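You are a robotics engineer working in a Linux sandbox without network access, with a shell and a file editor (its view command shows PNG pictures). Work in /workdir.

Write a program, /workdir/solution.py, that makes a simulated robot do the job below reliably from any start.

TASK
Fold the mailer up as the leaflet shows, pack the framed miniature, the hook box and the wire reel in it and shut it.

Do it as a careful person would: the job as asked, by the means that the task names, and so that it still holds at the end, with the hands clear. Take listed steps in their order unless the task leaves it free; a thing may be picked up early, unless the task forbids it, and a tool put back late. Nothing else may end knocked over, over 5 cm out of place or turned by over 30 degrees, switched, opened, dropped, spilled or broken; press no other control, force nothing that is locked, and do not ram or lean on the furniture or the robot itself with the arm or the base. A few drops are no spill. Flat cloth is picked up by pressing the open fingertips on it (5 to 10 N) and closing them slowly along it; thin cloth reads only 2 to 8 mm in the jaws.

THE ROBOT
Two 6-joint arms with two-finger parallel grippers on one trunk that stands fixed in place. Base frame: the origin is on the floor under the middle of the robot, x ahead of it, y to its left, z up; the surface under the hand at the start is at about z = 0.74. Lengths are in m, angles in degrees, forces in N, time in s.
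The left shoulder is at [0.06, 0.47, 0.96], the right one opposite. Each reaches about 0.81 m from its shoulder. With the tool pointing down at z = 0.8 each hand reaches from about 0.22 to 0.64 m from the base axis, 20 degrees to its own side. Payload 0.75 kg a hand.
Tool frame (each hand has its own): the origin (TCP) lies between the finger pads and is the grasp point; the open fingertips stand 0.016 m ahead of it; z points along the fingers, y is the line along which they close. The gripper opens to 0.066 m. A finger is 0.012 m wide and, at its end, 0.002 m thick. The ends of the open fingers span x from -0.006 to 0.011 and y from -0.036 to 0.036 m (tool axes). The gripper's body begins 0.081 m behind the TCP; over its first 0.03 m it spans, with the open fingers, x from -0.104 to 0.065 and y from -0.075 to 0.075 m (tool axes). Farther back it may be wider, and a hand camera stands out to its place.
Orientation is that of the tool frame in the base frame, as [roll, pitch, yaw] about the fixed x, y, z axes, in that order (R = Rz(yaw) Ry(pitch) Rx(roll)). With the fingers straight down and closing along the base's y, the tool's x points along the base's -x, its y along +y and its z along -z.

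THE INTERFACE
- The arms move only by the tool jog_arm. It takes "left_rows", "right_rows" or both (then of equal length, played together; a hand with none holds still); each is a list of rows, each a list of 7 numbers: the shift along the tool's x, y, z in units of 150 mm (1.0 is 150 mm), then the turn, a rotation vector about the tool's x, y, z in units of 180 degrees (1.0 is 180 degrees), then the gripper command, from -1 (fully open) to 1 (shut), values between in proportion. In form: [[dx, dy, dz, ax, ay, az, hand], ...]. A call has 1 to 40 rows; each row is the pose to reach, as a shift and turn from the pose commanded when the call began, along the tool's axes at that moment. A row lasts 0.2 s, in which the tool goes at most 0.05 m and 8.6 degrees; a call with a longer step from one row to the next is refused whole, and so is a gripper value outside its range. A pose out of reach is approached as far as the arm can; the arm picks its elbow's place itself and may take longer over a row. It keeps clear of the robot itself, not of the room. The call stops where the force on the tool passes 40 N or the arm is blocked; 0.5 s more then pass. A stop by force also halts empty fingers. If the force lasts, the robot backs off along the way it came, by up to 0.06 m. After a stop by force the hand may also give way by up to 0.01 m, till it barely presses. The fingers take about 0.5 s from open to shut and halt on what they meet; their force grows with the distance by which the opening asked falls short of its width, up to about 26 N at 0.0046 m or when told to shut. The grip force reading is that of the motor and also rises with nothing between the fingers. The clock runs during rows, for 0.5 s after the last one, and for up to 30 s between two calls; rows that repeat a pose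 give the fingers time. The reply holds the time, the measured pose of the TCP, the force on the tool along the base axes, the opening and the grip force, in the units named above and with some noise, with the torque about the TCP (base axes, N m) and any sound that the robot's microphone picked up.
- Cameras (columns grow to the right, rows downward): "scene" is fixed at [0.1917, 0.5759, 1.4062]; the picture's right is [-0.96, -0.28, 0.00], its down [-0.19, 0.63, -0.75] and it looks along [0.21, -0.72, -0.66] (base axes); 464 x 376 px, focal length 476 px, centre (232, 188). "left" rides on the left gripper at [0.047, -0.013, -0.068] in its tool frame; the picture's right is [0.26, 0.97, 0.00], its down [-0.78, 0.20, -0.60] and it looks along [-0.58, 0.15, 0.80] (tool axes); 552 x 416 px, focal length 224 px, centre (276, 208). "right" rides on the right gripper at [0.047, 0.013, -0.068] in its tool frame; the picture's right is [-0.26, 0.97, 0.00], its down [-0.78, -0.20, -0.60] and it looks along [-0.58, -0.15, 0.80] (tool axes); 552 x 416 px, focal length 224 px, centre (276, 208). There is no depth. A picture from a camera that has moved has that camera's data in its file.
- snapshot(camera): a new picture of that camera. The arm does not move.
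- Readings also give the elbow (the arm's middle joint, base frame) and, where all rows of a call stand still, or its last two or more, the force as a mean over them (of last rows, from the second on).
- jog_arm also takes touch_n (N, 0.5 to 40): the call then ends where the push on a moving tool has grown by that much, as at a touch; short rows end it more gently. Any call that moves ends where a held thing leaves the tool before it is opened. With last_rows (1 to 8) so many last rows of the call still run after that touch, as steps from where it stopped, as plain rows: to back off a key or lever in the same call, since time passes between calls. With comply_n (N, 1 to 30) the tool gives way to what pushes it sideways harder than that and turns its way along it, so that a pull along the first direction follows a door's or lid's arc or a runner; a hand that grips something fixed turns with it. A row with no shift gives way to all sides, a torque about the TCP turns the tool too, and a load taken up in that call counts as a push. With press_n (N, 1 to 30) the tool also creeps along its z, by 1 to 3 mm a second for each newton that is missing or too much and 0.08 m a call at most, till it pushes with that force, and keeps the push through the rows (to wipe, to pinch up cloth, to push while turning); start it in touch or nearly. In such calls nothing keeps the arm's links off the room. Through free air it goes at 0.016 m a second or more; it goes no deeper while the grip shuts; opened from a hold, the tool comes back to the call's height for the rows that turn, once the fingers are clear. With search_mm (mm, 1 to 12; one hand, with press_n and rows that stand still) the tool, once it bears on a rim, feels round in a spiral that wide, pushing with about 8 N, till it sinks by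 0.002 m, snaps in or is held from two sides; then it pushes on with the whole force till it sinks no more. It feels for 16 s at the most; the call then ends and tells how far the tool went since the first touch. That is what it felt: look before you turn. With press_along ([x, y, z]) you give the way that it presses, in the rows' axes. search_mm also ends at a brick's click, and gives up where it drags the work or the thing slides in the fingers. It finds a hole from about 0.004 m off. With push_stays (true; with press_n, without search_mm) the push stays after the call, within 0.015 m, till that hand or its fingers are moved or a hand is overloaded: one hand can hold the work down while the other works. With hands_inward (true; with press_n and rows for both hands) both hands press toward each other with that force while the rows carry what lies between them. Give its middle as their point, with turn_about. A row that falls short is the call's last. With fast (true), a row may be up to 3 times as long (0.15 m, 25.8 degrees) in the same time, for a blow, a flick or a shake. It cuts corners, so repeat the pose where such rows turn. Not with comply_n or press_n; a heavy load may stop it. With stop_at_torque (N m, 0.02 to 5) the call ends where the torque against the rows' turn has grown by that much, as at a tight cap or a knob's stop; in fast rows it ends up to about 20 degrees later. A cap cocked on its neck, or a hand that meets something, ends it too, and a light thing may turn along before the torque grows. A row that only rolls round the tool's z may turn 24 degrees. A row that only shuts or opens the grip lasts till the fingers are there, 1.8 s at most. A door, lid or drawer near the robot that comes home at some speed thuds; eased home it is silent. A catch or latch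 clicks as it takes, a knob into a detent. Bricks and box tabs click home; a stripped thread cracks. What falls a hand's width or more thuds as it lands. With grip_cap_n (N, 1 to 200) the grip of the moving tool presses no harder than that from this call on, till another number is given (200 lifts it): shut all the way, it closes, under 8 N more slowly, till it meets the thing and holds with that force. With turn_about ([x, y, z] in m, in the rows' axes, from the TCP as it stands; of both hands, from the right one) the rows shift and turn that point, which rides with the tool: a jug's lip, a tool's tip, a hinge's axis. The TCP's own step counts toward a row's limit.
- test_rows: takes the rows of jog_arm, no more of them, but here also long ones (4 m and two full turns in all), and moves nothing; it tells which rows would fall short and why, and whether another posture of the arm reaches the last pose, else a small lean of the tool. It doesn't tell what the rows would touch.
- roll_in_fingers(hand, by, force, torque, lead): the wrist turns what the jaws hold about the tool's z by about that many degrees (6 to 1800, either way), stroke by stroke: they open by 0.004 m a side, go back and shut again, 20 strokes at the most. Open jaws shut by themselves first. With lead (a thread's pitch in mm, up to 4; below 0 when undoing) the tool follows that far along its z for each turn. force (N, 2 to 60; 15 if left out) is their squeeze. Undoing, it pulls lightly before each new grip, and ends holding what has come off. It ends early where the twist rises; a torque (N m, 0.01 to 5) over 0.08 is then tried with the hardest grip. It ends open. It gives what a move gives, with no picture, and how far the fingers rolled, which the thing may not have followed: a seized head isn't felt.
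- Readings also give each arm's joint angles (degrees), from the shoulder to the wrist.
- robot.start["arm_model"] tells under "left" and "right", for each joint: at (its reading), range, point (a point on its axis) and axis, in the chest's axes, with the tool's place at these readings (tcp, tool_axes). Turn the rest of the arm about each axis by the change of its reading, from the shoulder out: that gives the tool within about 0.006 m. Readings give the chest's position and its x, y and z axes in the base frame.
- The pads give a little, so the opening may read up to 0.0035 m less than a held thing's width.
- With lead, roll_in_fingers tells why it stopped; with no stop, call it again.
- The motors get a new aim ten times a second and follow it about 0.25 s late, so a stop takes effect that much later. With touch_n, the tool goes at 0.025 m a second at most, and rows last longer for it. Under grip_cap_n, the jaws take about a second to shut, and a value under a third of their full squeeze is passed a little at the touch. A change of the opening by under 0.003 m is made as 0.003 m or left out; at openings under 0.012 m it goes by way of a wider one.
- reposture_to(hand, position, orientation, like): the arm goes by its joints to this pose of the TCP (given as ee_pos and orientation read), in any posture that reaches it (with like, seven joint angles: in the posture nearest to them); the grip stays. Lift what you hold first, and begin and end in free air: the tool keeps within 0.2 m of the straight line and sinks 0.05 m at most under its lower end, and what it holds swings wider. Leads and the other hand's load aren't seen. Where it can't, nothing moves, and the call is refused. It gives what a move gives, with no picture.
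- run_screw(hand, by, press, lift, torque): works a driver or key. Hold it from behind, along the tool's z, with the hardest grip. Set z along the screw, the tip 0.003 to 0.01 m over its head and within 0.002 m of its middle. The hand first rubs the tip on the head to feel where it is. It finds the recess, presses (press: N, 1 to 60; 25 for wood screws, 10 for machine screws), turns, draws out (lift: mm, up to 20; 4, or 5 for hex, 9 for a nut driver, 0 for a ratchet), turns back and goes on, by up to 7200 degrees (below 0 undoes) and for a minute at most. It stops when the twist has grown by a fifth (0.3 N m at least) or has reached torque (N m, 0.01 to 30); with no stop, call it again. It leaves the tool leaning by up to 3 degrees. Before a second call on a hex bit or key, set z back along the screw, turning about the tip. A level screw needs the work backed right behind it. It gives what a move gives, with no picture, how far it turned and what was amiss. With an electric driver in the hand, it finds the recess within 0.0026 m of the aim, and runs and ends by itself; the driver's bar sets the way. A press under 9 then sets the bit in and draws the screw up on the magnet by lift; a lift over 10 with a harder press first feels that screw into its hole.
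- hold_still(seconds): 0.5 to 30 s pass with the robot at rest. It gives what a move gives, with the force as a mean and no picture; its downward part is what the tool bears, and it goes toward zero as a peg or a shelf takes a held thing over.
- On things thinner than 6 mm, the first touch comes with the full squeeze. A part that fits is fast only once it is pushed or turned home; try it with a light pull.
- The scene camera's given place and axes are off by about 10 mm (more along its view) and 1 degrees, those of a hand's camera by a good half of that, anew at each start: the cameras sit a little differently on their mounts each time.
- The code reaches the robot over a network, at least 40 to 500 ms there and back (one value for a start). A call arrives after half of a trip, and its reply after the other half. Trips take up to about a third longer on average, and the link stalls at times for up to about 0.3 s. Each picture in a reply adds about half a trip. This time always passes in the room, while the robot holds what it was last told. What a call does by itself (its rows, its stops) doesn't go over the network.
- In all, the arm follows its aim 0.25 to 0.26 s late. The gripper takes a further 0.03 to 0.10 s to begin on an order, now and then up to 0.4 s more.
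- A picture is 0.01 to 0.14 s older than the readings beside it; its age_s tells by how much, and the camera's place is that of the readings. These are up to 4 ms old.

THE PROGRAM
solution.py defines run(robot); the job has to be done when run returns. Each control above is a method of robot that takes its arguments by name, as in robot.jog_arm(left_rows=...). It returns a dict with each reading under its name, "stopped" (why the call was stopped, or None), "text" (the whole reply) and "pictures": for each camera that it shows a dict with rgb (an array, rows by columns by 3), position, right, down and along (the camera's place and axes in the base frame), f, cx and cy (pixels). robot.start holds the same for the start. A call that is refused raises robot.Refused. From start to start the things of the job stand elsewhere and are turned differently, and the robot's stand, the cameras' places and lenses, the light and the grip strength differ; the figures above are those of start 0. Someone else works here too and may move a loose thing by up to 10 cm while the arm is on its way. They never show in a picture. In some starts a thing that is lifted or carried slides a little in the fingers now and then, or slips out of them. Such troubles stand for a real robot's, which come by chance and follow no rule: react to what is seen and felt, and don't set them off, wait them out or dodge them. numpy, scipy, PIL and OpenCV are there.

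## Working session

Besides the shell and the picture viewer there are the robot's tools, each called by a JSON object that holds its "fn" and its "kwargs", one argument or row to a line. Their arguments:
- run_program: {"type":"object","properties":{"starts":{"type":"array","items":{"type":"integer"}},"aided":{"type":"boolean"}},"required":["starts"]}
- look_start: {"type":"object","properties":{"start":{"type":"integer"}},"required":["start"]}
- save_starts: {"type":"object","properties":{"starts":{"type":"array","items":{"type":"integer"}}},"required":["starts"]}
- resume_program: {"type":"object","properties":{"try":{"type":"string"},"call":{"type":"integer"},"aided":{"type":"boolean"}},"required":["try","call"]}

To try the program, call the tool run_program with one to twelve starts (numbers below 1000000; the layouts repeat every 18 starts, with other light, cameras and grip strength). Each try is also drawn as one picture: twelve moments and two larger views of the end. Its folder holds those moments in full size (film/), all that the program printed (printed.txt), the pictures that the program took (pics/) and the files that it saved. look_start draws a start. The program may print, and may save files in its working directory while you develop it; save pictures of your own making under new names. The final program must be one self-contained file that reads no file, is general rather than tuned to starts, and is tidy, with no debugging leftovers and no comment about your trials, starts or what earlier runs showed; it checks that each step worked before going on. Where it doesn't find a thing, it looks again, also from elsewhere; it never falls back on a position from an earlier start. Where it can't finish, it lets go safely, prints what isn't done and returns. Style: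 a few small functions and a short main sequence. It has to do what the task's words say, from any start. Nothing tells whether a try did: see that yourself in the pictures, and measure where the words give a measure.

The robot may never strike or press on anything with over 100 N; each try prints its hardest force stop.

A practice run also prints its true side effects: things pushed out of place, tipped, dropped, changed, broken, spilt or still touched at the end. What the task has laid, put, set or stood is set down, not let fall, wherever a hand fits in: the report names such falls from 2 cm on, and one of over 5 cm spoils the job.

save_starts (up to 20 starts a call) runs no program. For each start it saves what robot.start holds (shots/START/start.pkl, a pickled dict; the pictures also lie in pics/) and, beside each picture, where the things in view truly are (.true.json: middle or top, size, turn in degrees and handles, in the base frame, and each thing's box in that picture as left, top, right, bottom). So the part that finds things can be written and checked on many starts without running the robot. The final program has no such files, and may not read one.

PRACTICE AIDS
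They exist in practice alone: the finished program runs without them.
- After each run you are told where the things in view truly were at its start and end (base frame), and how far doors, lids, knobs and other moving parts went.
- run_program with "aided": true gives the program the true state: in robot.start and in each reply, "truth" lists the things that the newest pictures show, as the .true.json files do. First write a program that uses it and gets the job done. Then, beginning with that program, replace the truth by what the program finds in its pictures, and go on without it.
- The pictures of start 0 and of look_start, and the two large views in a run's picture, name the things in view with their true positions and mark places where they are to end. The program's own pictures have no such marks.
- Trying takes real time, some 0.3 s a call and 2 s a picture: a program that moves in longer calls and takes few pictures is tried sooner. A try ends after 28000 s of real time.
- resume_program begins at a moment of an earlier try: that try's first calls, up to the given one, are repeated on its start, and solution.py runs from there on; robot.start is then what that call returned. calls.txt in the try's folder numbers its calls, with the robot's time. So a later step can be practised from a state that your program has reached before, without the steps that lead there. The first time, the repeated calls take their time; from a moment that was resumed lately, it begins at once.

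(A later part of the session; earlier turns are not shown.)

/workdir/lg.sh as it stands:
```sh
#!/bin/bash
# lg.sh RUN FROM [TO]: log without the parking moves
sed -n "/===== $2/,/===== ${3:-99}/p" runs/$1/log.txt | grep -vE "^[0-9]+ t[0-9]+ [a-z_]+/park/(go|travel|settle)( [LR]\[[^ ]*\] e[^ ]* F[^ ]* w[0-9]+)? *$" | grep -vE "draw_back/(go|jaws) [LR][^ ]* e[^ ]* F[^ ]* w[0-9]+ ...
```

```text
truly, at the end (base frame, m): mailer middle [0.37, -0.009, 0.741], turned -89.0 degrees; framed miniature middle [0.368, 0.025, 0.751], turned 1.0 degrees; mailer inside top [0.374, -0.009, 0.743], turned -89.0 degrees; hook box middle [0.403, -0.043, 0.751], turned 90.0 degrees; wire reel middle [0.352, -0.049, 0.751], turned 108.0 degrees; mailer right wall top middle [0.371, -0.109, 0.805], turned to 79.1 degrees (shut 90.0, open 0.0); mailer left wall top middle [0.369, 0.092, 0.805], turned to 81.9 degrees (shut 90.0, open 0.0); mailer right outer wall middle [0.371, -0.112, 0.773], turned to 89.7 degrees (shut 90.0, open 0.0); mailer left outer wall middle [0.369, 0.095, 0.773], turned to 89.6 degrees (shut 90.0, open 0.0); mailer right inner wall middle [0.371, -0.105, 0.775], turned to 100.1 degrees (shut 90.0, open 0.0); mailer right lid wing middle [0.372, -0.098, 0.779], turned to 95.8 degrees (shut 90.0, open 0.0); mailer left inner wall middle [0.369, 0.088, 0.774], turned to 97.4 degrees (shut 90.0, open 0.0); mailer left lid wing middle [0.37, 0.08, 0.779], turned to 97.3 degrees (shut 90.0, open 0.0); mailer right back ear middle [0.4, -0.108, 0.771], turned to 89.5 degrees (shut 90.0, open 0.0); mailer lid middle [0.37, -0.009, 0.802], turned to 91.5 degrees (shut 90.0, open 0.0); mailer front wall middle [0.315, -0.009, 0.773], turned to 89.3 degrees (shut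 90.0, open 0.0)
truly, parts that move: mailer right inner wall turns from 90 (shut) to 0 (open) degrees: 0 at the start, -0.1 to 111 on the way, 100.1 at the end; mailer right wall top turns from 90 (shut) to 0 (open) degrees: 0 at the start, -0.1 to 88.9 on the way, 79.1 at the end; mailer right outer wall turns from 90 (shut) to 0 (open) degrees: -0 at the start, -0.1 to 90.5 on the way, 89.7 at the end; mailer right front ear turns from 90 (shut) to 0 (open) degrees: -0 at the start, -16 to 158 on the way, 89.5 at the end; mailer right back ear turns from 90 (shut) to 0 (open) degrees: 0 at the start, 0 to 154.7 on the way, 89.5 at the end; mailer left wall top turns from 90 (shut) to 0 (open) degrees: 0 at the start, 0 to 92.5 on the way, 81.9 at the end; mailer left inner wall turns from 90 (shut) to 0 (open) degrees: 0 at the start, 0 to 111.1 on the way, 97.4 at the end; mailer left outer wall turns from 90 (shut) to 0 (open) degrees: -0 at the start, -0.1 to 90.4 on the way, 89.6 at the end

start 186: the program ran to its end; ended at 1726 s after 739 calls; force stops 0; side effects: none; picture: runs/075_start186/film.png
truly, at the start (base frame, m): mailer middle [0.343, -0.057, 0.741], turned -118.0 degrees; framed miniature middle [0.51, 0.313, 0.748], turned 76.0 degrees; mailer inside top [0.347, -0.059, 0.743], turned -118.0 degrees; hook box middle [0.515, -0.392, 0.748], turned 169.0 degrees; wire reel middle [0.599, -0.282, 0.748], turned -99.0 degrees; mailer left front ear middle [0.328, 0.092, 0.741], turned to -0.0 degrees (shut 90.0, open 0.0); mailer right lid wing middle [0.437, -0.239, 0.741], turned to 0.0 degrees (shut 90.0, open 0.0); mailer right back ear middle [0.358, -0.206, 0.741], turned to 0.0 degrees (shut 90.0, open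 0.0); mailer left outer wall middle [0.408, 0.062, 0.741], turned to -0.0 degrees (shut 90.0, open 0.0); mailer left wall top middle [0.424, 0.092, 0.741], turned to 0.0 degrees (shut 90.0, open 0.0); mailer left inner wall middle [0.441, 0.122, 0.741], turned to 0.0 degrees (shut 90.0, open 0.0); mailer front wall middle [0.268, -0.016, 0.741], turned to -0.0 degrees (shut 90.0, open 0.0); mailer right wall top middle [0.262, -0.206, 0.741], turned to 0.0 degrees (shut 90.0, open 0.0); mailer right outer wall middle [0.279, -0.176, 0.741], turned to -0.0 degrees (shut 90.0, open 0.0); mailer right inner wall middle [0.246, -0.236, 0.741], turned to 0.0 degrees (shut 90.0, open 0.0); mailer lid middle [0.492, -0.138, 0.741], turned to -0.0 degrees (shut 90.0, open 0.0)
truly, at the end (base frame, m): mailer middle [0.376, -0.012, 0.741], turned -89.0 degrees; framed miniature middle [0.378, 0.023, 0.751], turned 0.0 degrees; mailer inside top [0.38, -0.012, 0.743], turned -89.0 degrees; hook box middle [0.409, -0.047, 0.751], turned -88.0 degrees; wire reel middle [0.361, -0.052, 0.751], turned -99.0 degrees; mailer right wall top middle [0.377, -0.112, 0.805], turned to 81.4 degrees (shut 90.0, open 0.0); mailer left wall top middle [0.375, 0.088, 0.805], turned to 85.5 degrees (shut 90.0, open 0.0); mailer right outer wall middle [0.377, -0.115, 0.773], turned to 89.6 degrees (shut 90.0, open 0.0); mailer left outer wall middle [0.375, 0.092, 0.773], turned to 89.6 degrees (shut 90.0, open 0.0); mailer right inner wall middle [0.377, -0.108, 0.775], turned to 97.9 degrees (shut 90.0, open 0.0); mailer right lid wing middle [0.378, -0.101, 0.779], turned to 97.5 degrees (shut 90.0, open 0.0); mailer left inner wall middle [0.375, 0.084, 0.774], turned to 93.9 degrees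 (shut 90.0, open 0.0); mailer left lid wing middle [0.376, 0.077, 0.779], turned to 96.7 degrees (shut 90.0, open 0.0); mailer right back ear middle [0.407, -0.112, 0.771], turned to 89.5 degrees (shut 90.0, open 0.0); mailer lid middle [0.376, -0.012, 0.802], turned to 91.5 degrees (shut 90.0, open 0.0); mailer front wall middle [0.321, -0.013, 0.773], turned to 89.4 degrees (shut 90.0, open 0.0)
truly, parts that move: mailer left front ear turns from 90 (shut) to 0 (open) degrees: -0 at the start, -14.8 to 152.3 on the way, 89.5 at the end; mailer right lid wing turns from 90 (shut) to 0 (open) degrees: 0 at the start, -0.5 to 165.3 on the way, 97.5 at the end; mailer right back ear turns from 90 (shut) to 0 (open) degrees: 0 at the start, 0 to 154.6 on the way, 89.5 at the end; mailer left outer wall turns from 90 (shut) to 0 (open) degrees: -0 at the start, -0.1 to 90.4 on the way, 89.6 at the end; mailer left wall top turns from 90 (shut) to 0 (open) degrees: 0 at the start, 0 to 90.4 on the way, 85.5 at the end; mailer left inner wall turns from 90 (shut) to 0 (open) degrees: 0 at the start, 0 to 103.7 on the way, 93.9 at the end; mailer front wall turns from 90 (shut) to 0 (open) degrees: -0 at the start, -0 to 142.1 on the way, 89.4 at the end; mailer right wall top turns from 90 (shut) to 0 (open) degrees: 0 at the start, -0.1 to 95.3 on the way, 81.4 at the end

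start 187: the program ran to its end; ended at 1552 s after 810 calls; force stops 1, the hardest at 40 N; side effects: none; picture: runs/075_start187/film.png
truly, at the start (base frame, m): mailer middle [0.305, -0.096, 0.741], turned -71.0 degrees; framed miniature middle [0.447, 0.354, 0.748], turned -100.0 degrees; mailer inside top [0.309, -0.095, 0.743], turned -71.0 degrees; hook box middle [0.393, -0.401, 0.748], turned 93.0 degrees; wire reel middle [0.541, -0.293, 0.748], turned 27.0 degrees; mailer left back ear middle [0.345, 0.048, 0.741], turned to 0.0 degrees (shut 90.0, open 0.0); mailer left lid wing middle [0.428, 0.068, 0.741], turned to 0.0 degrees (shut 90.0, open 0.0); mailer left outer wall middle [0.261, 0.032, 0.741], turned to -0.0 degrees (shut 90.0, open 0.0); mailer left wall top middle [0.25, 0.065, 0.741], turned to 0.0 degrees (shut 90.0, open 0.0); mailer left inner wall middle [0.239, 0.097, 0.741], turned to 0.0 degrees (shut 90.0, open 0.0); mailer right inner wall middle [0.371, -0.289, 0.741], turned to 0.0 degrees (shut 90.0, open 0.0); mailer back wall middle [0.386, -0.068, 0.741], turned to -0.0 degrees (shut 90.0, open 0.0); mailer right wall top middle [0.36, -0.257, 0.741], turned to 0.0 degrees (shut 90.0, open 0.0); mailer lid middle [0.465, -0.041, 0.741], turned to -0.0 degrees (shut 90.0, open 0.0); mailer right outer wall middle [0.348, -0.224, 0.741], turned to -0.0 degrees (shut 90.0, open 0.0); mailer left front ear middle [0.185, -0.006, 0.741], turned to -0.0 degrees (shut 90.0, open 0.0)
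truly, at the end (base frame, m): mailer middle [0.374, -0.01, 0.741], turned -90.0 degrees; framed miniature middle [0.374, 0.027, 0.751], turned -180.0 degrees; mailer inside top [0.378, -0.011, 0.743], turned -90.0 degrees; hook box middle [0.403, -0.044, 0.751], turned -89.0 degrees; wire reel middle [0.36, -0.051, 0.751], turned 28.0 degrees; mailer left wall top middle [0.374, 0.09, 0.805], turned to 82.9 degrees (shut 90.0, open 0.0); mailer right wall top middle [0.373, -0.111, 0.805], turned to 79.1 degrees (shut 90.0, open 0.0); mailer left outer wall middle [0.374, 0.093, 0.773], turned to 89.6 degrees (shut 90.0, open 0.0); mailer left inner wall middle [0.374, 0.086, 0.774], turned to 96.4 degrees (shut 90.0, open 0.0); mailer right outer wall middle [0.373, -0.114, 0.773], turned to 89.7 degrees (shut 90.0, open 0.0); mailer left lid wing middle [0.376, 0.077, 0.779], turned to 100.1 degrees (shut 90.0, open 0.0); mailer right inner wall middle [0.373, -0.107, 0.775], turned to 100.1 degrees (shut 90.0, open 0.0); mailer right lid wing middle [0.374, -0.1, 0.779], turned to 96.2 degrees (shut 90.0, open 0.0); mailer right back ear middle [0.403, -0.111, 0.771], turned to 89.5 degrees (shut 90.0, open 0.0); mailer lid middle [0.374, -0.01, 0.802], turned to 91.5 degrees (shut 90.0, open 0.0); mailer front wall middle [0.319, -0.01, 0.773], turned to 89.4 degrees (shut 90.0, open 0.0)
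truly, parts that move: mailer left back ear turns from 90 (shut) to 0 (open) degrees: 0 at the start, 0 to 158.3 on the way, 89.5 at the end; mailer left lid wing turns from 90 (shut) to 0 (open) degrees: 0 at the start, -0.5 to 170.3 on the way, 100.1 at the end; mailer left outer wall turns from 90 (shut) to 0 (open) degrees: -0 at the start, -0 to 91.2 on the way, 89.6 at the end; mailer left wall top turns from 90 (shut) to 0 (open) degrees: 0 at the start, 0 to 85.6 on the way, 82.9 at the end; mailer left inner wall turns from 90 (shut) to 0 (open) degrees: 0 at the start, 0 to 110 on the way, 96.4 at the end; mailer right inner wall turns from 90 (shut) to 0 (open) degrees: 0 at the start, -0.1 to 110.6 on the way, 100.1 at the end; mailer back wall turns from 90 (shut) to 0 (open) degrees: -0 at the start, -0 to 91.7 on the way, 91 at the end; mailer right wall top turns from 90 (shut) to 0 (open) degrees: 0 at the start, -0.1 to 89.1 on the way, 79.1 at the end
the left arm was stopped: stopped in row 3 (right hand): the force on the tool passed its limit at 40 N (the readings are from after the stop); the commanded pose is now the measured one
the fingers came down on the framed miniature

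start 189: the program ran to its end; ended at 1513 s after 758 calls; force stops 0; side effects: mailer left roll is still touched; picture: runs/075_start189/film.png
truly, at the start (base frame, m): mailer middle [0.323, -0.084, 0.741], turned -87.0 degrees; framed miniature middle [0.41, 0.23, 0.748], turned 173.0 degrees; mailer inside top [0.327, -0.084, 0.743], turned -87.0 degrees; hook box middle [0.586, -0.311, 0.748], turned 39.0 degrees; wire reel middle [0.5, -0.297, 0.748], turned -111.0 degrees; mailer left outer wall middle [0.315, 0.051, 0.741], turned to -0.0 degrees (shut 90.0, open 0.0); mailer left front ear middle [0.232, 0.035, 0.741], turned to -0.0 degrees (shut 90.0, open 0.0); mailer left wall top middle [0.313, 0.086, 0.741], turned to 0.0 degrees (shut 90.0, open 0.0); mailer left inner wall middle [0.311, 0.12, 0.741], turned to 0.0 degrees (shut 90.0, open 0.0); mailer left back ear middle [0.4, 0.045, 0.741], turned to 0.0 degrees (shut 90.0, open 0.0); mailer right wall top middle [0.334, -0.254, 0.741], turned to 0.0 degrees (shut 90.0, open 0.0); mailer right outer wall middle [0.332, -0.219, 0.741], turned to -0.0 degrees (shut 90.0, open 0.0); mailer front wall middle [0.238, -0.089, 0.741], turned to 0.0 degrees (shut 90.0, open 0.0); mailer right inner wall middle [0.336, -0.288, 0.741], turned to 0.0 degrees (shut 90.0, open 0.0); mailer right back ear middle [0.415, -0.203, 0.741], turned to 0.0 degrees (shut 90.0, open 0.0); mailer right front ear middle [0.247, -0.213, 0.741], turned to -0.0 degrees (shut 90.0, open 0.0)
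truly, at the end (base frame, m): mailer middle [0.332, 0.174, 0.795], turned -66.0 degrees; framed miniature middle [0.34, 0.166, 0.799], turned -155.0 degrees; mailer inside top [0.336, 0.175, 0.796], turned -66.0 degrees; hook box middle [0.386, 0.132, 0.77], turned 110.0 degrees; wire reel middle [0.343, 0.108, 0.767], turned -97.0 degrees; mailer left wall top middle [0.311, 0.223, 0.9], turned to 93.6 degrees (shut 90.0, open 0.0); mailer left lid wing middle [0.31, 0.228, 0.873], turned to 94.4 degrees (shut 90.0, open 0.0); mailer left inner wall middle [0.305, 0.235, 0.871], turned to 85.7 degrees (shut 90.0, open 0.0); mailer left outer wall middle [0.303, 0.24, 0.875], turned to 89.6 degrees (shut 90.0, open 0.0); mailer lid middle [0.346, 0.146, 0.847], turned to 91.4 degrees (shut 90.0, open 0.0); mailer front wall middle [0.289, 0.137, 0.821], turned to 89.3 degrees (shut 90.0, open 0.0); mailer back wall middle [0.388, 0.181, 0.822], turned to 91.1 degrees (shut 90.0, open 0.0); mailer right lid wing middle [0.374, 0.085, 0.779], turned to 89.1 degrees (shut 90.0, open 0.0); mailer right wall top middle [0.381, 0.066, 0.797], turned to 80.4 degrees (shut 90.0, open 0.0); mailer right inner wall middle [0.373, 0.083, 0.773], turned to 98.9 degrees (shut 90.0, open 0.0); mailer right outer wall middle [0.375, 0.078, 0.768], turned to 89.6 degrees (shut 90.0, open 0.0)
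truly, parts that move: mailer left outer wall turns from 90 (shut) to 0 (open) degrees: -0 at the start, -0.1 to 90.5 on the way, 89.6 at the end; mailer left front ear turns from 90 (shut) to 0 (open) degrees: -0 at the start, -20.6 to 151.1 on the way, 89.5 at the end; mailer left wall top turns from 90 (shut) to 0 (open) degrees: 0 at the start, 0 to 95 on the way, 93.6 at the end; mailer left inner wall turns from 90 (shut) to 0 (open) degrees: 0 at the start, 0 to 102.8 on the way, 85.7 at the end; mailer left back ear turns from 90 (shut) to 0 (open) degrees: 0 at the start, 0 to 156.5 on the way, 89.5 at the end; mailer right wall top turns from 90 (shut) to 0 (open) degrees: 0 at the start, -0.1 to 87.1 on the way, 80.4 at the end; mailer right outer wall turns from 90 (shut) to 0 (open) degrees: -0 at the start, -0.1 to 90.5 on the way, 89.6 at the end; mailer front wall turns from 90 (shut) to 0 (open) degrees: 0 at the start, 0 to 144 on the way, 89.3 at the end

start 191: the program ran to its end; ended at 1456 s after 757 calls; force stops 0; side effects: none; picture: runs/075_start191/film.png
truly, at the start (base frame, m): mailer middle [0.376, 0.04, 0.741], turned -100.0 degrees; framed miniature middle [0.559, 0.278, 0.748], turned -90.0 degrees; mailer inside top [0.38, 0.039, 0.743], turned -100.0 degrees; hook box middle [0.418, -0.303, 0.748], turned 45.0 degrees; wire reel middle [0.321, -0.324, 0.748], turned -10.0 degrees; mailer front wall middle [0.292, 0.055, 0.741], turned to 0.0 degrees (shut 90.0, open 0.0); mailer left front ear middle [0.315, 0.176, 0.741], turned to -0.0 degrees (shut 90.0, open 0.0); mailer left outer wall middle [0.4, 0.173, 0.741], turned to -0.0 degrees (shut 90.0, open 0.0); mailer left wall top middle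 [0.406, 0.207, 0.741], turned to 0.0 degrees (shut 90.0, open 0.0); mailer back wall middle [0.461, 0.025, 0.741], turned to -0.0 degrees (shut 90.0, open 0.0); mailer left back ear middle [0.481, 0.147, 0.741], turned to 0.0 degrees (shut 90.0, open 0.0); mailer left inner wall middle [0.412, 0.241, 0.741], turned to 0.0 degrees (shut 90.0, open 0.0); mailer right front ear middle [0.272, -0.067, 0.741], turned to -0.0 degrees (shut 90.0, open 0.0); mailer right outer wall middle [0.353, -0.093, 0.741], turned to -0.0 degrees (shut 90.0, open 0.0); mailer right inner wall middle [0.341, -0.161, 0.741], turned to 0.0 degrees (shut 90.0, open 0.0); mailer right back ear middle [0.438, -0.096, 0.741], turned to 0.0 degrees (shut 90.0, open 0.0)
truly, at the end (base frame, m): mailer middle [0.362, -0.018, 0.741], turned -90.0 degrees; framed miniature middle [0.363, 0.016, 0.751], turned -179.0 degrees; mailer inside top [0.366, -0.018, 0.743], turned -90.0 degrees; hook box middle [0.394, -0.053, 0.751], turned 90.0 degrees; wire reel middle [0.347, -0.058, 0.751], turned -5.0 degrees; mailer right wall top middle [0.363, -0.118, 0.805], turned to 82.3 degrees (shut 90.0, open 0.0); mailer left wall top middle [0.362, 0.082, 0.805], turned to 84.8 degrees (shut 90.0, open 0.0); mailer right outer wall middle [0.363, -0.121, 0.773], turned to 89.6 degrees (shut 90.0, open 0.0); mailer left outer wall middle [0.362, 0.086, 0.773], turned to 89.6 degrees (shut 90.0, open 0.0); mailer right inner wall middle [0.363, -0.114, 0.774], turned to 97.0 degrees (shut 90.0, open 0.0); mailer left inner wall middle [0.362, 0.079, 0.774], turned to 94.5 degrees (shut 90.0, open 0.0); mailer right lid wing middle [0.364, -0.108, 0.779], turned to 95.2 degrees (shut 90.0, open 0.0);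 mailer left lid wing middle [0.363, 0.072, 0.779], turned to 95.6 degrees (shut 90.0, open 0.0); mailer right back ear middle [0.392, -0.118, 0.771], turned to 89.5 degrees (shut 90.0, open 0.0); mailer lid middle [0.363, -0.018, 0.802], turned to 91.5 degrees (shut 90.0, open 0.0); mailer front wall middle [0.308, -0.018, 0.773], turned to 89.4 degrees (shut 90.0, open 0.0)
truly, parts that move: mailer front wall turns from 90 (shut) to 0 (open) degrees: 0 at the start, 0 to 142.1 on the way, 89.4 at the end; mailer left front ear turns from 90 (shut) to 0 (open) degrees: -0 at the start, -14.9 to 152.2 on the way, 89.5 at the end; mailer left outer wall turns from 90 (shut) to 0 (open) degrees: -0 at the start, -0.1 to 91.3 on the way, 89.6 at the end; mailer left wall top turns from 90 (shut) to 0 (open) degrees: 0 at the start, -0.1 to 90.4 on the way, 84.8 at the end; mailer back wall turns from 90 (shut) to 0 (open) degrees: -0 at the start, -0 to 92.5 on the way, 91 at the end; mailer left back ear turns from 90 (shut) to 0 (open) degrees: 0 at the start, 0 to 154.5 on the way, 89.5 at the end; mailer left inner wall turns from 90 (shut) to 0 (open) degrees: 0 at the start, -0.1 to 108.1 on the way, 94.5 at the end; mailer right front ear turns from 90 (shut) to 0 (open) degrees: -0 at the start, -14.9 to 153.7 on the way, 89.5 at the end

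start 193: the program ran to its end; ended at 1574 s after 762 calls; force stops 0; side effects: mailer left roll is still touched; picture: runs/075_start193/film.png
truly, at the start (base frame, m): mailer middle [0.373, -0.07, 0.741], turned -112.0 degrees; framed miniature middle [0.577, 0.225, 0.748], turned 132.0 degrees; mailer inside top [0.377, -0.071, 0.743], turned -112.0 degrees; hook box middle [0.41, -0.302, 0.748], turned 94.0 degrees; wire reel middle [0.27, -0.367, 0.748], turned -136.0 degrees; mailer right back ear middle [0.404, -0.216, 0.741], turned to 0.0 degrees (shut 90.0, open 0.0); mailer right wall top middle [0.308, -0.227, 0.741], turned to 0.0 degrees (shut 90.0, open 0.0); mailer right inner wall middle [0.295, -0.259, 0.741], turned to 0.0 degrees (shut 90.0, open 0.0); mailer right outer wall middle [0.322, -0.195, 0.741], turned to -0.0 degrees (shut 90.0, open 0.0); mailer right lid wing middle [0.486, -0.241, 0.741], turned to 0.0 degrees (shut 90.0, open 0.0); mailer right front ear middle [0.248, -0.152, 0.741], turned to -0.0 degrees (shut 90.0, open 0.0); mailer front wall middle [0.294, -0.038, 0.741], turned to 0.0 degrees (shut 90.0, open 0.0); mailer left front ear middle [0.342, 0.076, 0.741], turned to -0.0 degrees (shut 90.0, open 0.0); mailer back wall middle [0.452, -0.103, 0.741], turned to -0.0 degrees (shut 90.0, open 0.0); mailer lid middle [0.53, -0.134, 0.741], turned to -0.0 degrees (shut 90.0, open 0.0); mailer left outer wall middle [0.424, 0.055, 0.741], turned to -0.0 degrees (shut 90.0, open 0.0)
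truly, at the end (base frame, m): mailer middle [0.342, 0.175, 0.795], turned -69.0 degrees; framed miniature middle [0.349, 0.166, 0.799], turned -156.0 degrees; mailer inside top [0.346, 0.176, 0.796], turned -69.0 degrees; hook box middle [0.393, 0.131, 0.77], turned 109.0 degrees; wire reel middle [0.348, 0.109, 0.767], turned -53.0 degrees; mailer left wall top middle [0.322, 0.225, 0.9], turned to 93.2 degrees (shut 90.0, open 0.0); mailer left lid wing middle [0.322, 0.229, 0.874], turned to 95.0 degrees (shut 90.0, open 0.0); mailer left inner wall middle [0.318, 0.237, 0.872], turned to 86.1 degrees (shut 90.0, open 0.0); mailer left outer wall middle [0.315, 0.243, 0.875], turned to 89.6 degrees (shut 90.0, open 0.0); mailer lid middle [0.353, 0.146, 0.847], turned to 91.4 degrees (shut 90.0, open 0.0); mailer front wall middle [0.297, 0.141, 0.821], turned to 89.3 degrees (shut 90.0, open 0.0); mailer back wall middle [0.397, 0.179, 0.822], turned to 91.0 degrees (shut 90.0, open 0.0); mailer right lid wing middle [0.378, 0.084, 0.779], turned to 89.1 degrees (shut 90.0, open 0.0); mailer right wall top middle [0.385, 0.065, 0.797], turned to 79.8 degrees (shut 90.0, open 0.0); mailer right inner wall middle [0.378, 0.082, 0.773], turned to 99.4 degrees (shut 90.0, open 0.0); mailer right outer wall middle [0.38, 0.078, 0.768], turned to 89.6 degrees (shut 90.0, open 0.0)
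truly, parts that move: mailer right back ear turns from 90 (shut) to 0 (open) degrees: 0 at the start, 0 to 153.6 on the way, 89.5 at the end; mailer right wall top turns from 90 (shut) to 0 (open) degrees: 0 at the start, 0 to 87.1 on the way, 79.8 at the end; mailer right inner wall turns from 90 (shut) to 0 (open) degrees: 0 at the start, 0 to 106 on the way, 99.4 at the end; mailer right outer wall turns from 90 (shut) to 0 (open) degrees: -0 at the start, -0.1 to 90.4 on the way, 89.6 at the end; mailer right lid wing turns from 90 (shut) to 0 (open) degrees: 0 at the start, 0 to 162.6 on the way, 89.1 at the end; mailer right front ear turns from 90 (shut) to 0 (open) degrees: -0 at the start, -14.1 to 154.4 on the way, 89.5 at the end; mailer front wall turns from 90 (shut) to 0 (open) degrees: 0 at the start, 0 to 141.7 on the way, 89.3 at the end; mailer left front ear turns from 90 (shut) to 0 (open) degrees: -0 at the start, -14.1 to 152 on the way, 89.5 at the end

start 194: the program ran to its end; ended at 1920 s after 861 calls; force stops 0; side effects: none; picture: runs/075_start194/film.png
truly, at the start (base frame, m): mailer middle [0.412, -0.097, 0.741], turned -129.0 degrees; framed miniature middle [0.705, 0.265, 0.748], turned 75.0 degrees; mailer inside top [0.415, -0.099, 0.743], turned -129.0 degrees; hook box middle [0.404, -0.448, 0.748], turned 110.0 degrees; wire reel middle [0.568, -0.389, 0.748], turned 67.0 degrees; mailer left front ear middle [0.424, 0.053, 0.741], turned to -0.0 degrees (shut 90.0, open 0.0); mailer front wall middle [0.346, -0.043, 0.741], turned to 0.0 degrees (shut 90.0, open 0.0); mailer right back ear middle [0.401, -0.246, 0.741], turned to 0.0 degrees (shut 90.0, open 0.0); mailer right lid wing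 middle [0.473, -0.292, 0.741], turned to 0.0 degrees (shut 90.0, open 0.0); mailer left outer wall middle [0.496, 0.009, 0.741], turned to -0.0 degrees (shut 90.0, open 0.0); mailer right outer wall middle [0.328, -0.202, 0.741], turned to -0.0 degrees (shut 90.0, open 0.0); mailer left wall top middle [0.518, 0.036, 0.741], turned to 0.0 degrees (shut 90.0, open 0.0); mailer right wall top middle [0.306, -0.229, 0.741], turned to 0.0 degrees (shut 90.0, open 0.0); mailer right inner wall middle [0.285, -0.256, 0.741], turned to 0.0 degrees (shut 90.0, open 0.0); mailer right front ear middle [0.269, -0.141, 0.741], turned to -0.0 degrees (shut 90.0, open 0.0); mailer left inner wall middle [0.54, 0.063, 0.741], turned to 0.0 degrees (shut 90.0, open 0.0)
truly, at the end (base frame, m): mailer middle [0.377, -0.01, 0.741], turned -91.0 degrees; framed miniature middle [0.371, 0.052, 0.751], turned 2.0 degrees; mailer inside top [0.381, -0.01, 0.743], turned -91.0 degrees; hook box middle [0.409, -0.045, 0.751], turned -91.0 degrees; wire reel middle [0.361, -0.048, 0.751], turned 83.0 degrees; mailer right wall top middle [0.375, -0.11, 0.805], turned to 80.5 degrees (shut 90.0, open 0.0); mailer left wall top middle [0.378, 0.09, 0.805], turned to 88.7 degrees (shut 90.0, open 0.0); mailer right outer wall middle [0.375, -0.113, 0.773], turned to 89.6 degrees (shut 90.0, open 0.0); mailer left outer wall middle [0.378, 0.094, 0.773], turned to 89.6 degrees (shut 90.0, open 0.0); mailer right inner wall middle [0.375, -0.106, 0.775], turned to 98.8 degrees (shut 90.0, open 0.0); mailer right lid wing middle [0.377, -0.098, 0.779], turned to 99.0 degrees (shut 90.0, open 0.0); mailer left inner wall middle [0.378, 0.086, 0.774], turned to 90.7 degrees (shut 90.0, open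 0.0); mailer left lid wing middle [0.379, 0.069, 0.783], turned to 122.8 degrees (shut 90.0, open 0.0); mailer lid middle [0.377, -0.01, 0.802], turned to 91.4 degrees (shut 90.0, open 0.0); mailer front wall middle [0.322, -0.009, 0.773], turned to 89.3 degrees (shut 90.0, open 0.0); mailer tuck flap middle [0.325, -0.009, 0.772], turned to 88.2 degrees (shut 90.0, open 0.0)
truly, parts that move: mailer left front ear turns from 90 (shut) to 0 (open) degrees: -0 at the start, -11.9 to 152.1 on the way, 89.5 at the end; mailer front wall turns from 90 (shut) to 0 (open) degrees: 0 at the start, 0 to 140.7 on the way, 89.3 at the end; mailer right back ear turns from 90 (shut) to 0 (open) degrees: 0 at the start, 0 to 158.1 on the way, 89.5 at the end; mailer right lid wing turns from 90 (shut) to 0 (open) degrees: 0 at the start, -0.5 to 167.7 on the way, 99 at the end; mailer left outer wall turns from 90 (shut) to 0 (open) degrees: -0 at the start, -0.1 to 90.4 on the way, 89.6 at the end; mailer right outer wall turns from 90 (shut) to 0 (open) degrees: -0 at the start, -0.1 to 90.5 on the way, 89.6 at the end; mailer left wall top turns from 90 (shut) to 0 (open) degrees: 0 at the start, -0.1 to 91.4 on the way, 88.7 at the end; mailer right wall top turns from 90 (shut) to 0 (open) degrees: 0 at the start, 0 to 90.8 on the way, 80.5 at the end
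the right arm does not reach
the framed miniature is not in the fingers
```

```bash
cd /workdir; cp -r src src_075; for r in 162 189 ; do echo "--- $r"; W=200 ./lg.sh 075_start$r 10 | grep -v snap | grep -v more_views; done;  for d in runs/075_*; do echo "$d: $(sed -n '/===== 10/,$p' $d/log.txt | grep -E 'press_wall_top/go|tip_lid/wait|shut_lid/wait' | head -4 | tail -3 | grep -oE 'L\[[^ ]* e[^ ]* F[^ ]*' | tr '\n' '|') Lt: $(sed -n '/===== 10/,$p' $d/log.txt | grep -v '^#' | grep -oE 'Lt=[0-9]+' | sed 's/Lt=//' | tr '\n' ' ')"; done
```

```text
--- 162
# ===== 10 shut the lid
# look err [ 0.8 -0.5 -0.2] Lw 88/97 
713 press_wall_top/travel L[-11,143,104] e[-3,2,-4] F[-2,1,2] w0 
714 press_wall_top/go L[0,98,75] e[0,0,-1] F[-3,2,2] w0 
715 press_wall_top/go L[0,97,67] e[0,-1,1] F[3,-3,15] w0 Lt=85 Li=94
# look err [ 0.4 -0.5  0.1] Lt 80/85 Li 99/94 Lw 88/97 tuck 66/56 
719 tip_lid/go R[80,-13,144] e[-2,2,-1] F[1,1,2] w0 
720 tip_lid/go R[-18,-15,103] e[5,0,2] F[1,0,4] w0 Lt=87 Li=92 lid=61 back=91 M[2,-1,-1,1,0] F[6,31,179,11,0] H[32,-36,-91,11,0] W[-16,-40,94,11,0]
721 tip_lid/wait L[0,97,67] e[-1,-1,1] F[1,-2,14] w0 R[-18,-15,101] e[4,0,0] F[1,0,3] w0 
722 tip_lid/go R[28,-15,214] e[1,0,-1] F[0,0,-3] w0 lid=36
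723 park/go R[29,-14,215] e[2,1,0] F[2,3,-1] w0 Lt=88
# look err [0.  0.3 0. ] Lt 80/91 Lw 88/97 Li 99/89 tuck 62/56 
# look err [ 0.1 -0.6  0.2] Lt 80/91 Lw 88/97 Li 99/89 tuck 62/56 
740 shut_lid/travel R[-28,-16,198] e[0,-1,0] F[-5,-7,-1] w55 Lt=92 Li=89
741 shut_lid/go R[-27,-14,138] e[1,1,0] F[2,2,3] w55 lid=40
742 shut_lid/go R[-23,-12,117] e[-8,3,0] F[-3,0,5] w35 lid=49 back=89 tuck=106 F[8,32,-180,11,0]
743 shut_lid/go R[-38,-12,84] e[-5,4,2] F[-2,1,4] w39 lid=68 tuck=103
744 shut_lid/go R[-61,-16,70] e[2,-1,-1] F[0,1,7] w66 Lt=94 Li=86 lid=91 tuck=88
745 shut_lid/wait L[0,98,66] e[-1,0,0] F[1,-1,14] w0 
746 shut_lid/go R[-56,-16,103] e[1,-1,-1] F[0,-1,-3] w66 
747 park/go R[-56,-16,130] e[1,-1,0] F[0,0,-3] w66 back=91
# look err [0.2 0.1 0.6] Lt 80/95 Lw 88/97 Li 99/86 lid 85/92 
762 press/go R[-30,-15,75] e[0,0,-2] F[0,1,2] w0 
763 press/go R[-31,-16,62] e[-1,-1,-3] F[2,4,10] w0 
765 draw_back/go L[-18,108,78] e[-16,-10,-9] F[2,-13,-11] w0 M[-4,15,6,8,3] F[-4,47,-174,19,3] H[30,-17,-84,16,3] W[-17,-27,101,15,3]
766 park/go L[-17,113,113] e[-16,-6,-17] F[1,-10,-18] w0 M[-3,34,8,26,14] F[-4,63,-172,43,14] H[32,2,-82,28,14] W[-14,-9,103,26,14]
767 park/travel L[-58,199,174] e[-3,-1,-1] F[3,-3,-2] w66 M[-34,183,23,54,31] F[-30,174,-158,59,31] H[15,140,-68,30,31] W[-28,116,121,27,31]
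769 draw_back/go R[-31,-13,65] e[0,2,0] F[-1,0,-2] w0 Rw=89
# state Rt=84 Ro=90 Ri=96 Rfe=90 Lfe=90 Rbe=90 Lo=90 Lt=92 Li=87 front=89 Lbe=90 Rw=89 lid=91 back=91 tuck=88 Lw=96 spot [371.   -9.9   0.2] cpu 2
--- 189
# ===== 10 shut the lid
# look err [ 0.  -1.6 -0.9] Lw 100/95 
701 press_wall_top/go L[0,100,74] e[0,1,-2] F[-2,3,2] w0 
702 press_wall_top/go L[1,98,68] e[1,0,2] F[4,-3,17] w0 Li=95
# look err [ 1.9  0.4 -0.5] Lt 80/86 Li 99/94 Lw 100/95 tuck 72/57 
705 tip_lid/travel R[81,-16,253] e[-1,-1,-2] F[-8,-7,-2] w0 Li=93
706 tip_lid/go R[80,-16,141] e[-1,-1,-3] F[0,0,1] w0 
707 tip_lid/go R[-18,-17,102] e[5,-2,1] F[1,0,4] w0 Lt=87 lid=62 M[1,4,0,1,0] H[32,-34,90,11,0] W[-11,-37,-112,11,0]
708 tip_lid/wait L[0,97,67] e[1,0,1] F[2,-1,17] w0 R[-19,-17,100] e[4,-2,0] F[1,0,3] w0 Li=91 F[7,38,-180,11,0]
709 tip_lid/go R[29,-17,214] e[2,-2,-1] F[0,1,-3] w0 Lt=89 lid=37 back=91
718 park/travel R[-55,-201,174] e[0,-1,-1] F[3,2,-1] w66 Lt=95 Li=86
# look err [ 1.3 -0.8 -0.3] Lt 80/95 Lw 100/95 Li 99/85 tuck 72/57 
# look err [ 1.2 -0.7 -0.1] Lt 80/95 Lw 100/95 Li 99/85 tuck 71/57 
727 shut_lid/go R[-28,-15,135] e[0,0,-2] F[1,0,3] w55 lid=42
728 shut_lid/go R[-22,-12,116] e[-8,3,-1] F[-3,1,4] w35 lid=47 tuck=113
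729 shut_lid/go R[-39,-12,83] e[-6,3,1] F[-2,1,3] w36 lid=69 tuck=110
730 shut_lid/go R[-60,-15,72] e[2,0,0] F[1,3,10] w65 lid=91 tuck=88
731 shut_lid/wait L[1,98,66] e[0,1,0] F[2,-1,16] w0 
732 shut_lid/go R[-57,-15,102] e[0,0,-1] F[1,2,-2] w66 
# look err [ 1.3 -0.2 -1. ] Lt 80/95 Lw 100/95 Li 99/85 lid 83/91 
748 press/go R[-31,-16,75] e[-1,-1,-2] F[1,0,1] w0 
749 press/go R[-32,-16,63] e[-1,-1,-2] F[0,1,11] w0 
751 draw_back/go L[-19,109,77] e[-17,-9,-10] F[3,-13,-14] w0 M[-7,20,7,7,3] F[-4,54,-173,19,3] H[29,-14,97,15,3] W[-14,-22,-105,15,3]
752 park/go L[-19,113,110] e[-16,-5,-20] F[2,-9,-19] w0 M[-6,38,8,25,13] F[-4,69,-172,42,13] H[31,4,98,26,13] W[-12,-6,-104,25,13]
753 park/travel L[-58,199,172] e[-3,-1,-3] F[3,-3,-2] w66 M[-37,188,24,54,31] F[-30,180,-155,59,31] H[16,146,109,30,31] W[-27,122,-96,27,31]
758 park/travel R[-56,-201,174] e[-1,-1,-1] F[4,3,0] w66 Rw=89
# state Lo=90 Lfe=90 Lt=94 Li=86 Lbe=90 Rt=80 Ro=90 front=89 Ri=99 Rbe=90 Rfe=90 Rw=89 lid=91 tuck=88 back=91 Lw=94 spot [369.2 -15.4  -0.2] cpu 1
runs/075_start162: L[0,97,67] e[0,-1,1] F[3,-3,15]|L[0,97,67] e[-1,-1,1] F[1,-2,14]|L[0,98,66] e[-1,0,0] F[1,-1,14]| Lt: 85 87 88 90 92 94 
runs/075_start167: L[0,98,68] e[0,-1,2] F[3,-2,17]|L[0,97,68] e[0,-1,2] F[2,-1,18]|L[1,97,66] e[-1,0,0] F[2,-1,16]| Lt: 82 84 86 88 89 91 95 92 
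runs/075_start174: L[-1,97,66] e[-1,-2,0] F[3,-3,14]|L[-2,95,66] e[-2,-2,0] F[2,-4,14]|L[-2,95,65] e[-4,-1,-1] F[1,-2,14]| Lt: 84 86 89 93 
runs/075_start178: L[-1,98,67] e[-1,0,1] F[2,-2,15]|L[-4,92,65] e[-5,-1,-1] F[1,-2,15]|L[2,90,63] e[-6,-4,-3] F[0,0,14]| Lt: 81 83 90 91 93 95 93 
runs/075_start179: L[0,98,68] e[0,-1,2] F[2,-1,17]|L[0,98,67] e[0,0,1] F[1,0,17]|L[0,98,66] e[-1,0,0] F[1,-1,16]| Lt: 85 87 89 92 94 
runs/075_start184: L[0,98,67] e[0,-1,1] F[1,0,14]|L[-2,98,67] e[-1,-1,1] F[2,-1,16]|L[-1,99,67] e[-1,-1,1] F[0,0,16]| Lt: 
runs/075_start186: L[1,98,67] e[1,0,1] F[1,-2,15]|L[0,98,67] e[0,0,1] F[1,-1,16]|L[1,98,67] e[-1,0,1] F[2,0,16]| Lt: 83 85 
runs/075_start187: L[2,98,68] e[2,0,2] F[4,-2,17]|L[2,99,68] e[2,0,2] F[2,-2,18]|L[2,98,68] e[1,0,2] F[1,0,20]| Lt: 82 
runs/075_start189: L[1,98,68] e[1,0,2] F[4,-3,17]|L[0,97,67] e[1,0,1] F[2,-1,17]|L[1,98,66] e[0,1,0] F[2,-1,16]| Lt: 86 87 89 91 95 
runs/075_start191: L[0,99,67] e[0,0,1] F[1,-1,20]|L[1,98,67] e[0,0,1] F[1,-1,18]|L[1,98,67] e[-1,0,1] F[1,0,19]| Lt: 84 
runs/075_start193: L[0,98,67] e[0,-1,1] F[2,-1,16]|L[-1,97,66] e[-1,-1,0] F[2,-1,16]|L[-1,97,66] e[-1,0,0] F[0,0,17]| Lt: 87 92 95 
runs/075_start194: L[2,98,67] e[2,0,1] F[6,-3,15]|L[2,97,67] e[1,0,1] F[3,-2,17]|L[2,96,66] e[0,1,0] F[2,-1,18]| Lt: 82 84 85 87 89 
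```

```bash
cd /workdir; W=230 ./lg.sh 075_start178 9 | grep -v snap | grep -v more_views | head -90
```

```text
# ===== 9 fold the lid wings and the tuck flap
# look err [ 2.  -2.   0.4] Rt 92/80 
830 pinch/go L[-19,99,42] e[0,-1,1] F[-2,3,2] w43 
831 pinch/jaws L[-18,98,42] e[1,-2,1] F[-2,3,2] w16 
832 pinch/jaws L[-18,98,42] e[1,-2,1] F[-1,0,1] w9 M[-5,3,1,2,0] F[3,38,1,11,0] H[28,-32,-88,12,0] W[-18,-35,-133,12,0]
833 pinch/go L[-17,98,42] e[1,-2,1] F[0,-2,13] w9 front=89
# look err [ 1.2  1.  -0.6] Rt 92/80 
837 pinch/go R[55,-65,202] e[1,0,-1] F[-3,-3,1] w37 
838 pinch/jaws R[56,-65,202] e[2,0,-1] F[-2,-2,2] w9 
839 pinch/jaws R[56,-64,202] e[2,0,-1] F[-4,-2,0] w2 tuck=2
840 turn_flap/go R[20,-64,164] e[-2,0,0] F[-4,-3,4] w2 lid=3 tuck=98
841 turn_flap/wait L[-18,99,41] e[1,-2,0] F[0,-3,14] w9 R[20,-64,164] e[-1,1,0] F[-3,-3,4] w2 
842 turn_flap/go R[22,-64,179] e[-4,0,-7] F[-1,2,-3] w4 tuck=71
# look err [ 0.9  1.1 -0.2] 
# look err [ 1.1  0.8 -0.3] 
864 pinch/go R[50,-133,116] e[1,0,1] F[-3,-4,1] w37 
865 pinch/jaws R[51,-132,117] e[1,0,2] F[-4,-3,1] w9 
866 pinch/jaws R[51,-132,117] e[2,0,2] F[-3,-3,3] w2 
867 turn_flap/go R[10,-99,113] e[0,0,2] F[-3,-9,3] w2 Ri=99 Rw=76 H[28,-30,-88,12,0]
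868 turn_flap/wait L[-17,99,41] e[1,-1,0] F[0,0,15] w9 R[10,-99,113] e[0,0,2] F[-4,-7,2] w2 M[-4,5,1,2,0]
869 turn_flap/go R[20,-118,114] e[1,1,2] F[2,4,0] w2 Rw=47
871 draw_back/jaws R[19,-118,113] e[0,1,1] F[3,4,-2] w34 Rw=43
872 draw_back/go R[-10,-141,172] e[0,-1,0] F[3,4,-2] w34 lid=5
874 park/travel R[-55,-200,175] e[0,0,0] F[3,3,-1] w66 tuck=67
# look err [ 0.7  1.4 -0.1] Rw 80/43 
887 draw_back/go L[-17,98,42] e[2,-1,1] F[0,0,-4] w9 W[-17,-35,-132,12,1]
888 draw_back/jaws L[-16,95,43] e[3,-3,3] F[0,-2,-2] w34 lid=3 M[-4,1,1,1,0] F[4,36,1,11,0] H[29,-33,-88,11,0]
889 draw_back/go L[-47,102,103] e[0,3,-2] F[2,-3,-2] w34 tuck=56
# look err [ 1.3  1.3 -0.1] Rw 80/43 Rt 92/80 
895 pinch/go R[-20,-99,42] e[-1,1,1] F[-2,-3,2] w43 lid=-0 tuck=74 M[-4,4,1,3,2] F[4,38,1,13,2] H[28,-30,-88,12,2] W[-18,-34,-132,14,2]
896 pinch/jaws R[-19,-97,42] e[0,3,1] F[-3,-1,2] w16 tuck=72 M[-5,4,1,1,0] F[4,38,1,11,0] H[28,-30,-88,11,0] W[-19,-34,-132,11,0]
897 pinch/jaws R[-19,-97,42] e[0,2,1] F[-2,-1,3] w9 F[4,40,1,11,0] W[-19,-32,-132,12,0]
898 pinch/go R[-19,-98,42] e[0,2,1] F[2,3,11] w9 
# look err [ 1.6 -1.9 -0.1] Rt 92/81 Rw 80/43 tuck 66/72 
902 pinch/go L[51,132,116] e[0,0,1] F[-3,2,1] w37 
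903 pinch/jaws L[50,130,117] e[0,-2,2] F[-2,2,2] w9 
904 pinch/jaws L[50,130,117] e[0,-2,2] F[-3,2,2] w2 
905 turn_flap/go L[11,99,118] e[1,0,6] F[-8,15,5] w3 Lw=71 M[-5,1,3,3,1] F[1,36,4,13,1] H[28,-32,-85,13,1] W[-18,-37,-130,13,1]
906 turn_flap/wait L[12,98,118] e[1,-1,6] F[-6,12,5] w3 R[-14,-104,42] e[5,-6,1] F[2,-3,15] w9 
907 turn_flap/go L[18,114,116] e[-3,-5,3] F[1,-6,0] w2 Lw=44 M[-6,0,4,1,0] F[1,34,4,11,0] H[29,-33,-85,11,0] W[-17,-38,-130,11,0]
909 draw_back/jaws L[21,119,115] e[1,0,2] F[2,-4,-1] w34 Lw=40
910 draw_back/go L[-8,141,174] e[-1,1,0] F[3,-3,0] w34 lid=2
912 park/travel L[-56,200,174] e[-1,0,-1] F[4,-3,0] w66 tuck=69
# look err [ 1.2 -1.7 -0.1] Rt 92/81 Rw 80/42 
# look err [ 1.3 -1.9 -0.8] Rt 92/81 Rw 80/42 
928 fold_wing/go L[77,122,99] e[2,0,-1] F[-4,3,1] w0 
929 over_bend/go L[38,57,98] e[-4,-1,-2] F[-4,4,1] w0 Lw=166 M[-3,6,-1,1,0] F[6,41,-1,11,0] H[29,-29,-90,11,0]
930 over_bend/wait L[39,56,98] e[-4,-2,-2] F[-3,4,2] w0 R[-19,-96,41] e[3,-5,0] F[2,-2,13] w9 W[-17,-31,-135,11,0]
931 over_bend/go L[20,103,100] e[0,-2,0] F[-4,3,0] w0 Lw=99
# look err [ 1.5 -2.3  0.2] Rt 93/81 Rw 80/42 
948 draw_back/go R[-20,-94,41] e[3,-4,1] F[0,0,-3] w9 M[-5,8,0,2,0] W[-20,-29,-134,12,0]
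949 draw_back/jaws R[-19,-92,43] e[4,-2,2] F[1,-1,-2] w34 F[4,44,0,11,0] H[27,-26,-89,11,0]
950 draw_back/go R[-52,-92,104] e[0,-2,-1] F[2,3,-2] w34 tuck=56
# state Rt=81 Ro=90 Rfe=90 Ri=98 Lo=90 Lfe=90 Lt=80 Li=99 Rbe=90 Lbe=90 front=90 Rw=42 lid=2 back=90 tuck=56 Lw=99 spot [373.3 -36.9   2.6] cpu 4
# ===== 10 shut the lid
# look err [ 1.8 -2.4 -0.4] Rw 80/42 Rt 93/81 
956 press_wall_top/go L[1,99,76] e[1,0,0] F[-3,2,2] w0 
957 press_wall_top/go L[-1,98,67] e[-1,0,1] F[2,-2,15] w0 Li=98 M[-5,9,1,2,0] F[3,44,1,11,0] H[27,-26,-88,12,0] W[-20,-28,-133,12,0]
# look err [ 1.1  1.1 -0.2] tuck 67/56 Rw 80/42 
960 tip_lid/travel R[83,-15,255] e[1,0,0] F[-7,-6,-2] w0 Li=96
961 tip_lid/go R[81,-16,142] e[0,-1,-2] F[1,1,2] w0 Lt=83
962 tip_lid/go R[-2,-20,111] e[20,-5,11] F[8,-1,9] w0 Rt=87 Lt=90 Li=91 Rw=37 lid=28 back=91 M[-30,6,-12,1,0] F[-14,37,-12,11,0] H[-7,-36,-103,11,0] W[-50,-30,-145,11,0]
963 tip_lid/wait L[-4,92,65] e[-5,-1,-1] F[1,-2,15] w0 R[-10,-20,104] e[13,-5,3] F[3,-1,4] w0 Rw=36 M[-40,9,-17,1,0] F[-20,39,-17,11,0] H[-22,-35,-110,11,0] W[-65,-23,-151,11,0]
964 tip_lid/go R[27,-14,215] e[0,1,1] F[0,0,-2] w0 Lt=91 Li=89 lid=13 M[-44,10,-19,1,0] F[-23,39,-19,11,0] H[-27,-34,-112,11,0] W[-71,-21,-153,11,0]
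978 park/travel R[-55,-199,175] e[0,1,0] F[3,3,-1] w66 Lt=93
# look err [-0.2  1.2 -0.7] Lt 80/93 Li 99/88 Rw 80/35 tuck 67/55 
979 tip_lid/travel R[82,-16,255] e[1,-1,0] F[-2,-6,-1] w0 Li=87
980 tip_lid/go R[82,-15,144] e[0,0,-1] F[0,1,2] w0 
981 tip_lid/go R[-1,-14,111] e[21,1,11] F[6,0,9] w0 Lt=95 Li=86 Rw=30 lid=32 M[-26,5,-11,1,0] F[-11,37,-11,11,0] H[-3,-37,-104,11,0] W[-47,-30,-144,11,0]
982 tip_lid/wait L[2,90,63] e[-6,-4,-3] F[0,0,14] w0 R[-5,-15,106] e[18,0,5] F[6,2,5] w0 Rt=89 Rw=20 lid=38
983 tip_lid/go R[27,-15,215] e[0,0,0] F[0,0,-3] w0 Rw=33 lid=21 H[-5,-37,-104,11,0]
# look err [-0.3  0.9  0.2] Lt 80/95 Li 99/85 lid 101/21 tuck 67/55 Rw 79/33 
998 press/travel R[-24,-23,134] e[7,-8,9] F[4,-29,19] w0 Rw=30 lid=32 tuck=85 Lw=115 M[6,63,-6,1,0] F[17,98,-6,11,0] H[32,21,-98,11,0] W[-12,23,-139,11,0]
999 press/go R[-22,-20,131] e[9,-5,54] F[1,-3,-1] w0 !stopped in row 3 (right hand): the force on the tool passed its limit at 57 N (the readings are from after the stop); the commanded pose is now the me M[9,73,-6,1,0] F[20,108,-
1000 recover/go L[11,123,48] e[0,29,-18] F[0,11,9] w0 tuck=82 M[12,64,-6,1,0] F[22,99,-7,11,0] H[37,22,-98,11,0] W[-7,24,-139,11,0]
# PRINT 10 TROUBLE the right arm was stopped: stopped in row 3 (right hand): the force on the tool passed its limit at 57 N (the readings are from after the stop); the commanded pose is now the measured one
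1001 draw_back/go L[17,120,57] e[5,26,-9] F[0,9,-6] w0 Rw=28 tuck=78 Lw=117 M[17,66,-9,5,2] F[29,99,-9,16,2] H[40,23,-101,14,2] W[-4,27,-141,14,2]
1002 draw_back/go L[-4,119,78] e[-1,8,-9] F[4,4,-5] w0 Rw=25 lid=35 tuck=66 Lw=125 M[11,83,-3,14,7] F[20,116,-4,28,7] H[39,41,-95,19,7] W[-6,41,-136,19,7]
1003 park/go L[-4,110,125] e[-1,0,-5] F[0,0,-4] w0 Ri=90 Rw=32 lid=14 tuck=48 Lw=99 M[11,91,-4,2,0] F[21,128,-5,11,0] H[38,50,-96,11,0] W[-6,51,-137,11,0]
1004 park/travel L[-56,194,174] e[-1,-6,-1] F[1,0,-2] w66 tuck=46
# look err [ 0.6 -1.9 -0. ] Lt 80/95 tuck 68/46 Li 99/84 lid 103/14 Rw 79/33 
1018 press_wall_top/go L[0,99,74] e[0,0,-2] F[0,1,2] w0 
1019 press_wall_top/go L[-1,98,66] e[-1,-1,0] F[1,0,15] w0 
1020 press/travel R[-35,-15,125] e[-5,-1,0] F[1,-9,1] w0 tuck=48
1021 press/go R[-35,-14,79] e[-4,1,2] F[-1,1,2] w0 tuck=63
1022 press/go R[-34,-22,52] e[-4,-7,-14] F[-1,2,3] w0 
# PRINT 10 TROUBLE the fingertips do not rest where they should
1024 draw_back/go L[-3,113,87] e[1,-7,0] F[2,-2,-5] w0 M[-7,25,3,13,6] F[-1,62,2,26,6] H[25,-14,-88,18,6] W[-20,-18,-130,18,6]
1025 park/go L[-4,122,126] e[0,2,-4] F[1,0,-6] w0 Lt=93 M[-8,51,5,34,18] F[-2,84,4,55,18] H[25,12,-87,31,18] W[-19,7,-130,30,18]
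1026 park/travel L[-59,202,173] e[-4,2,-2] F[3,3,-2] w66 Lw=104 M[-48,96,24,31,17] F[-45,101,18,42,17] H[-1,53,-74,24,17] W[-38,21,-107,19,17]
```

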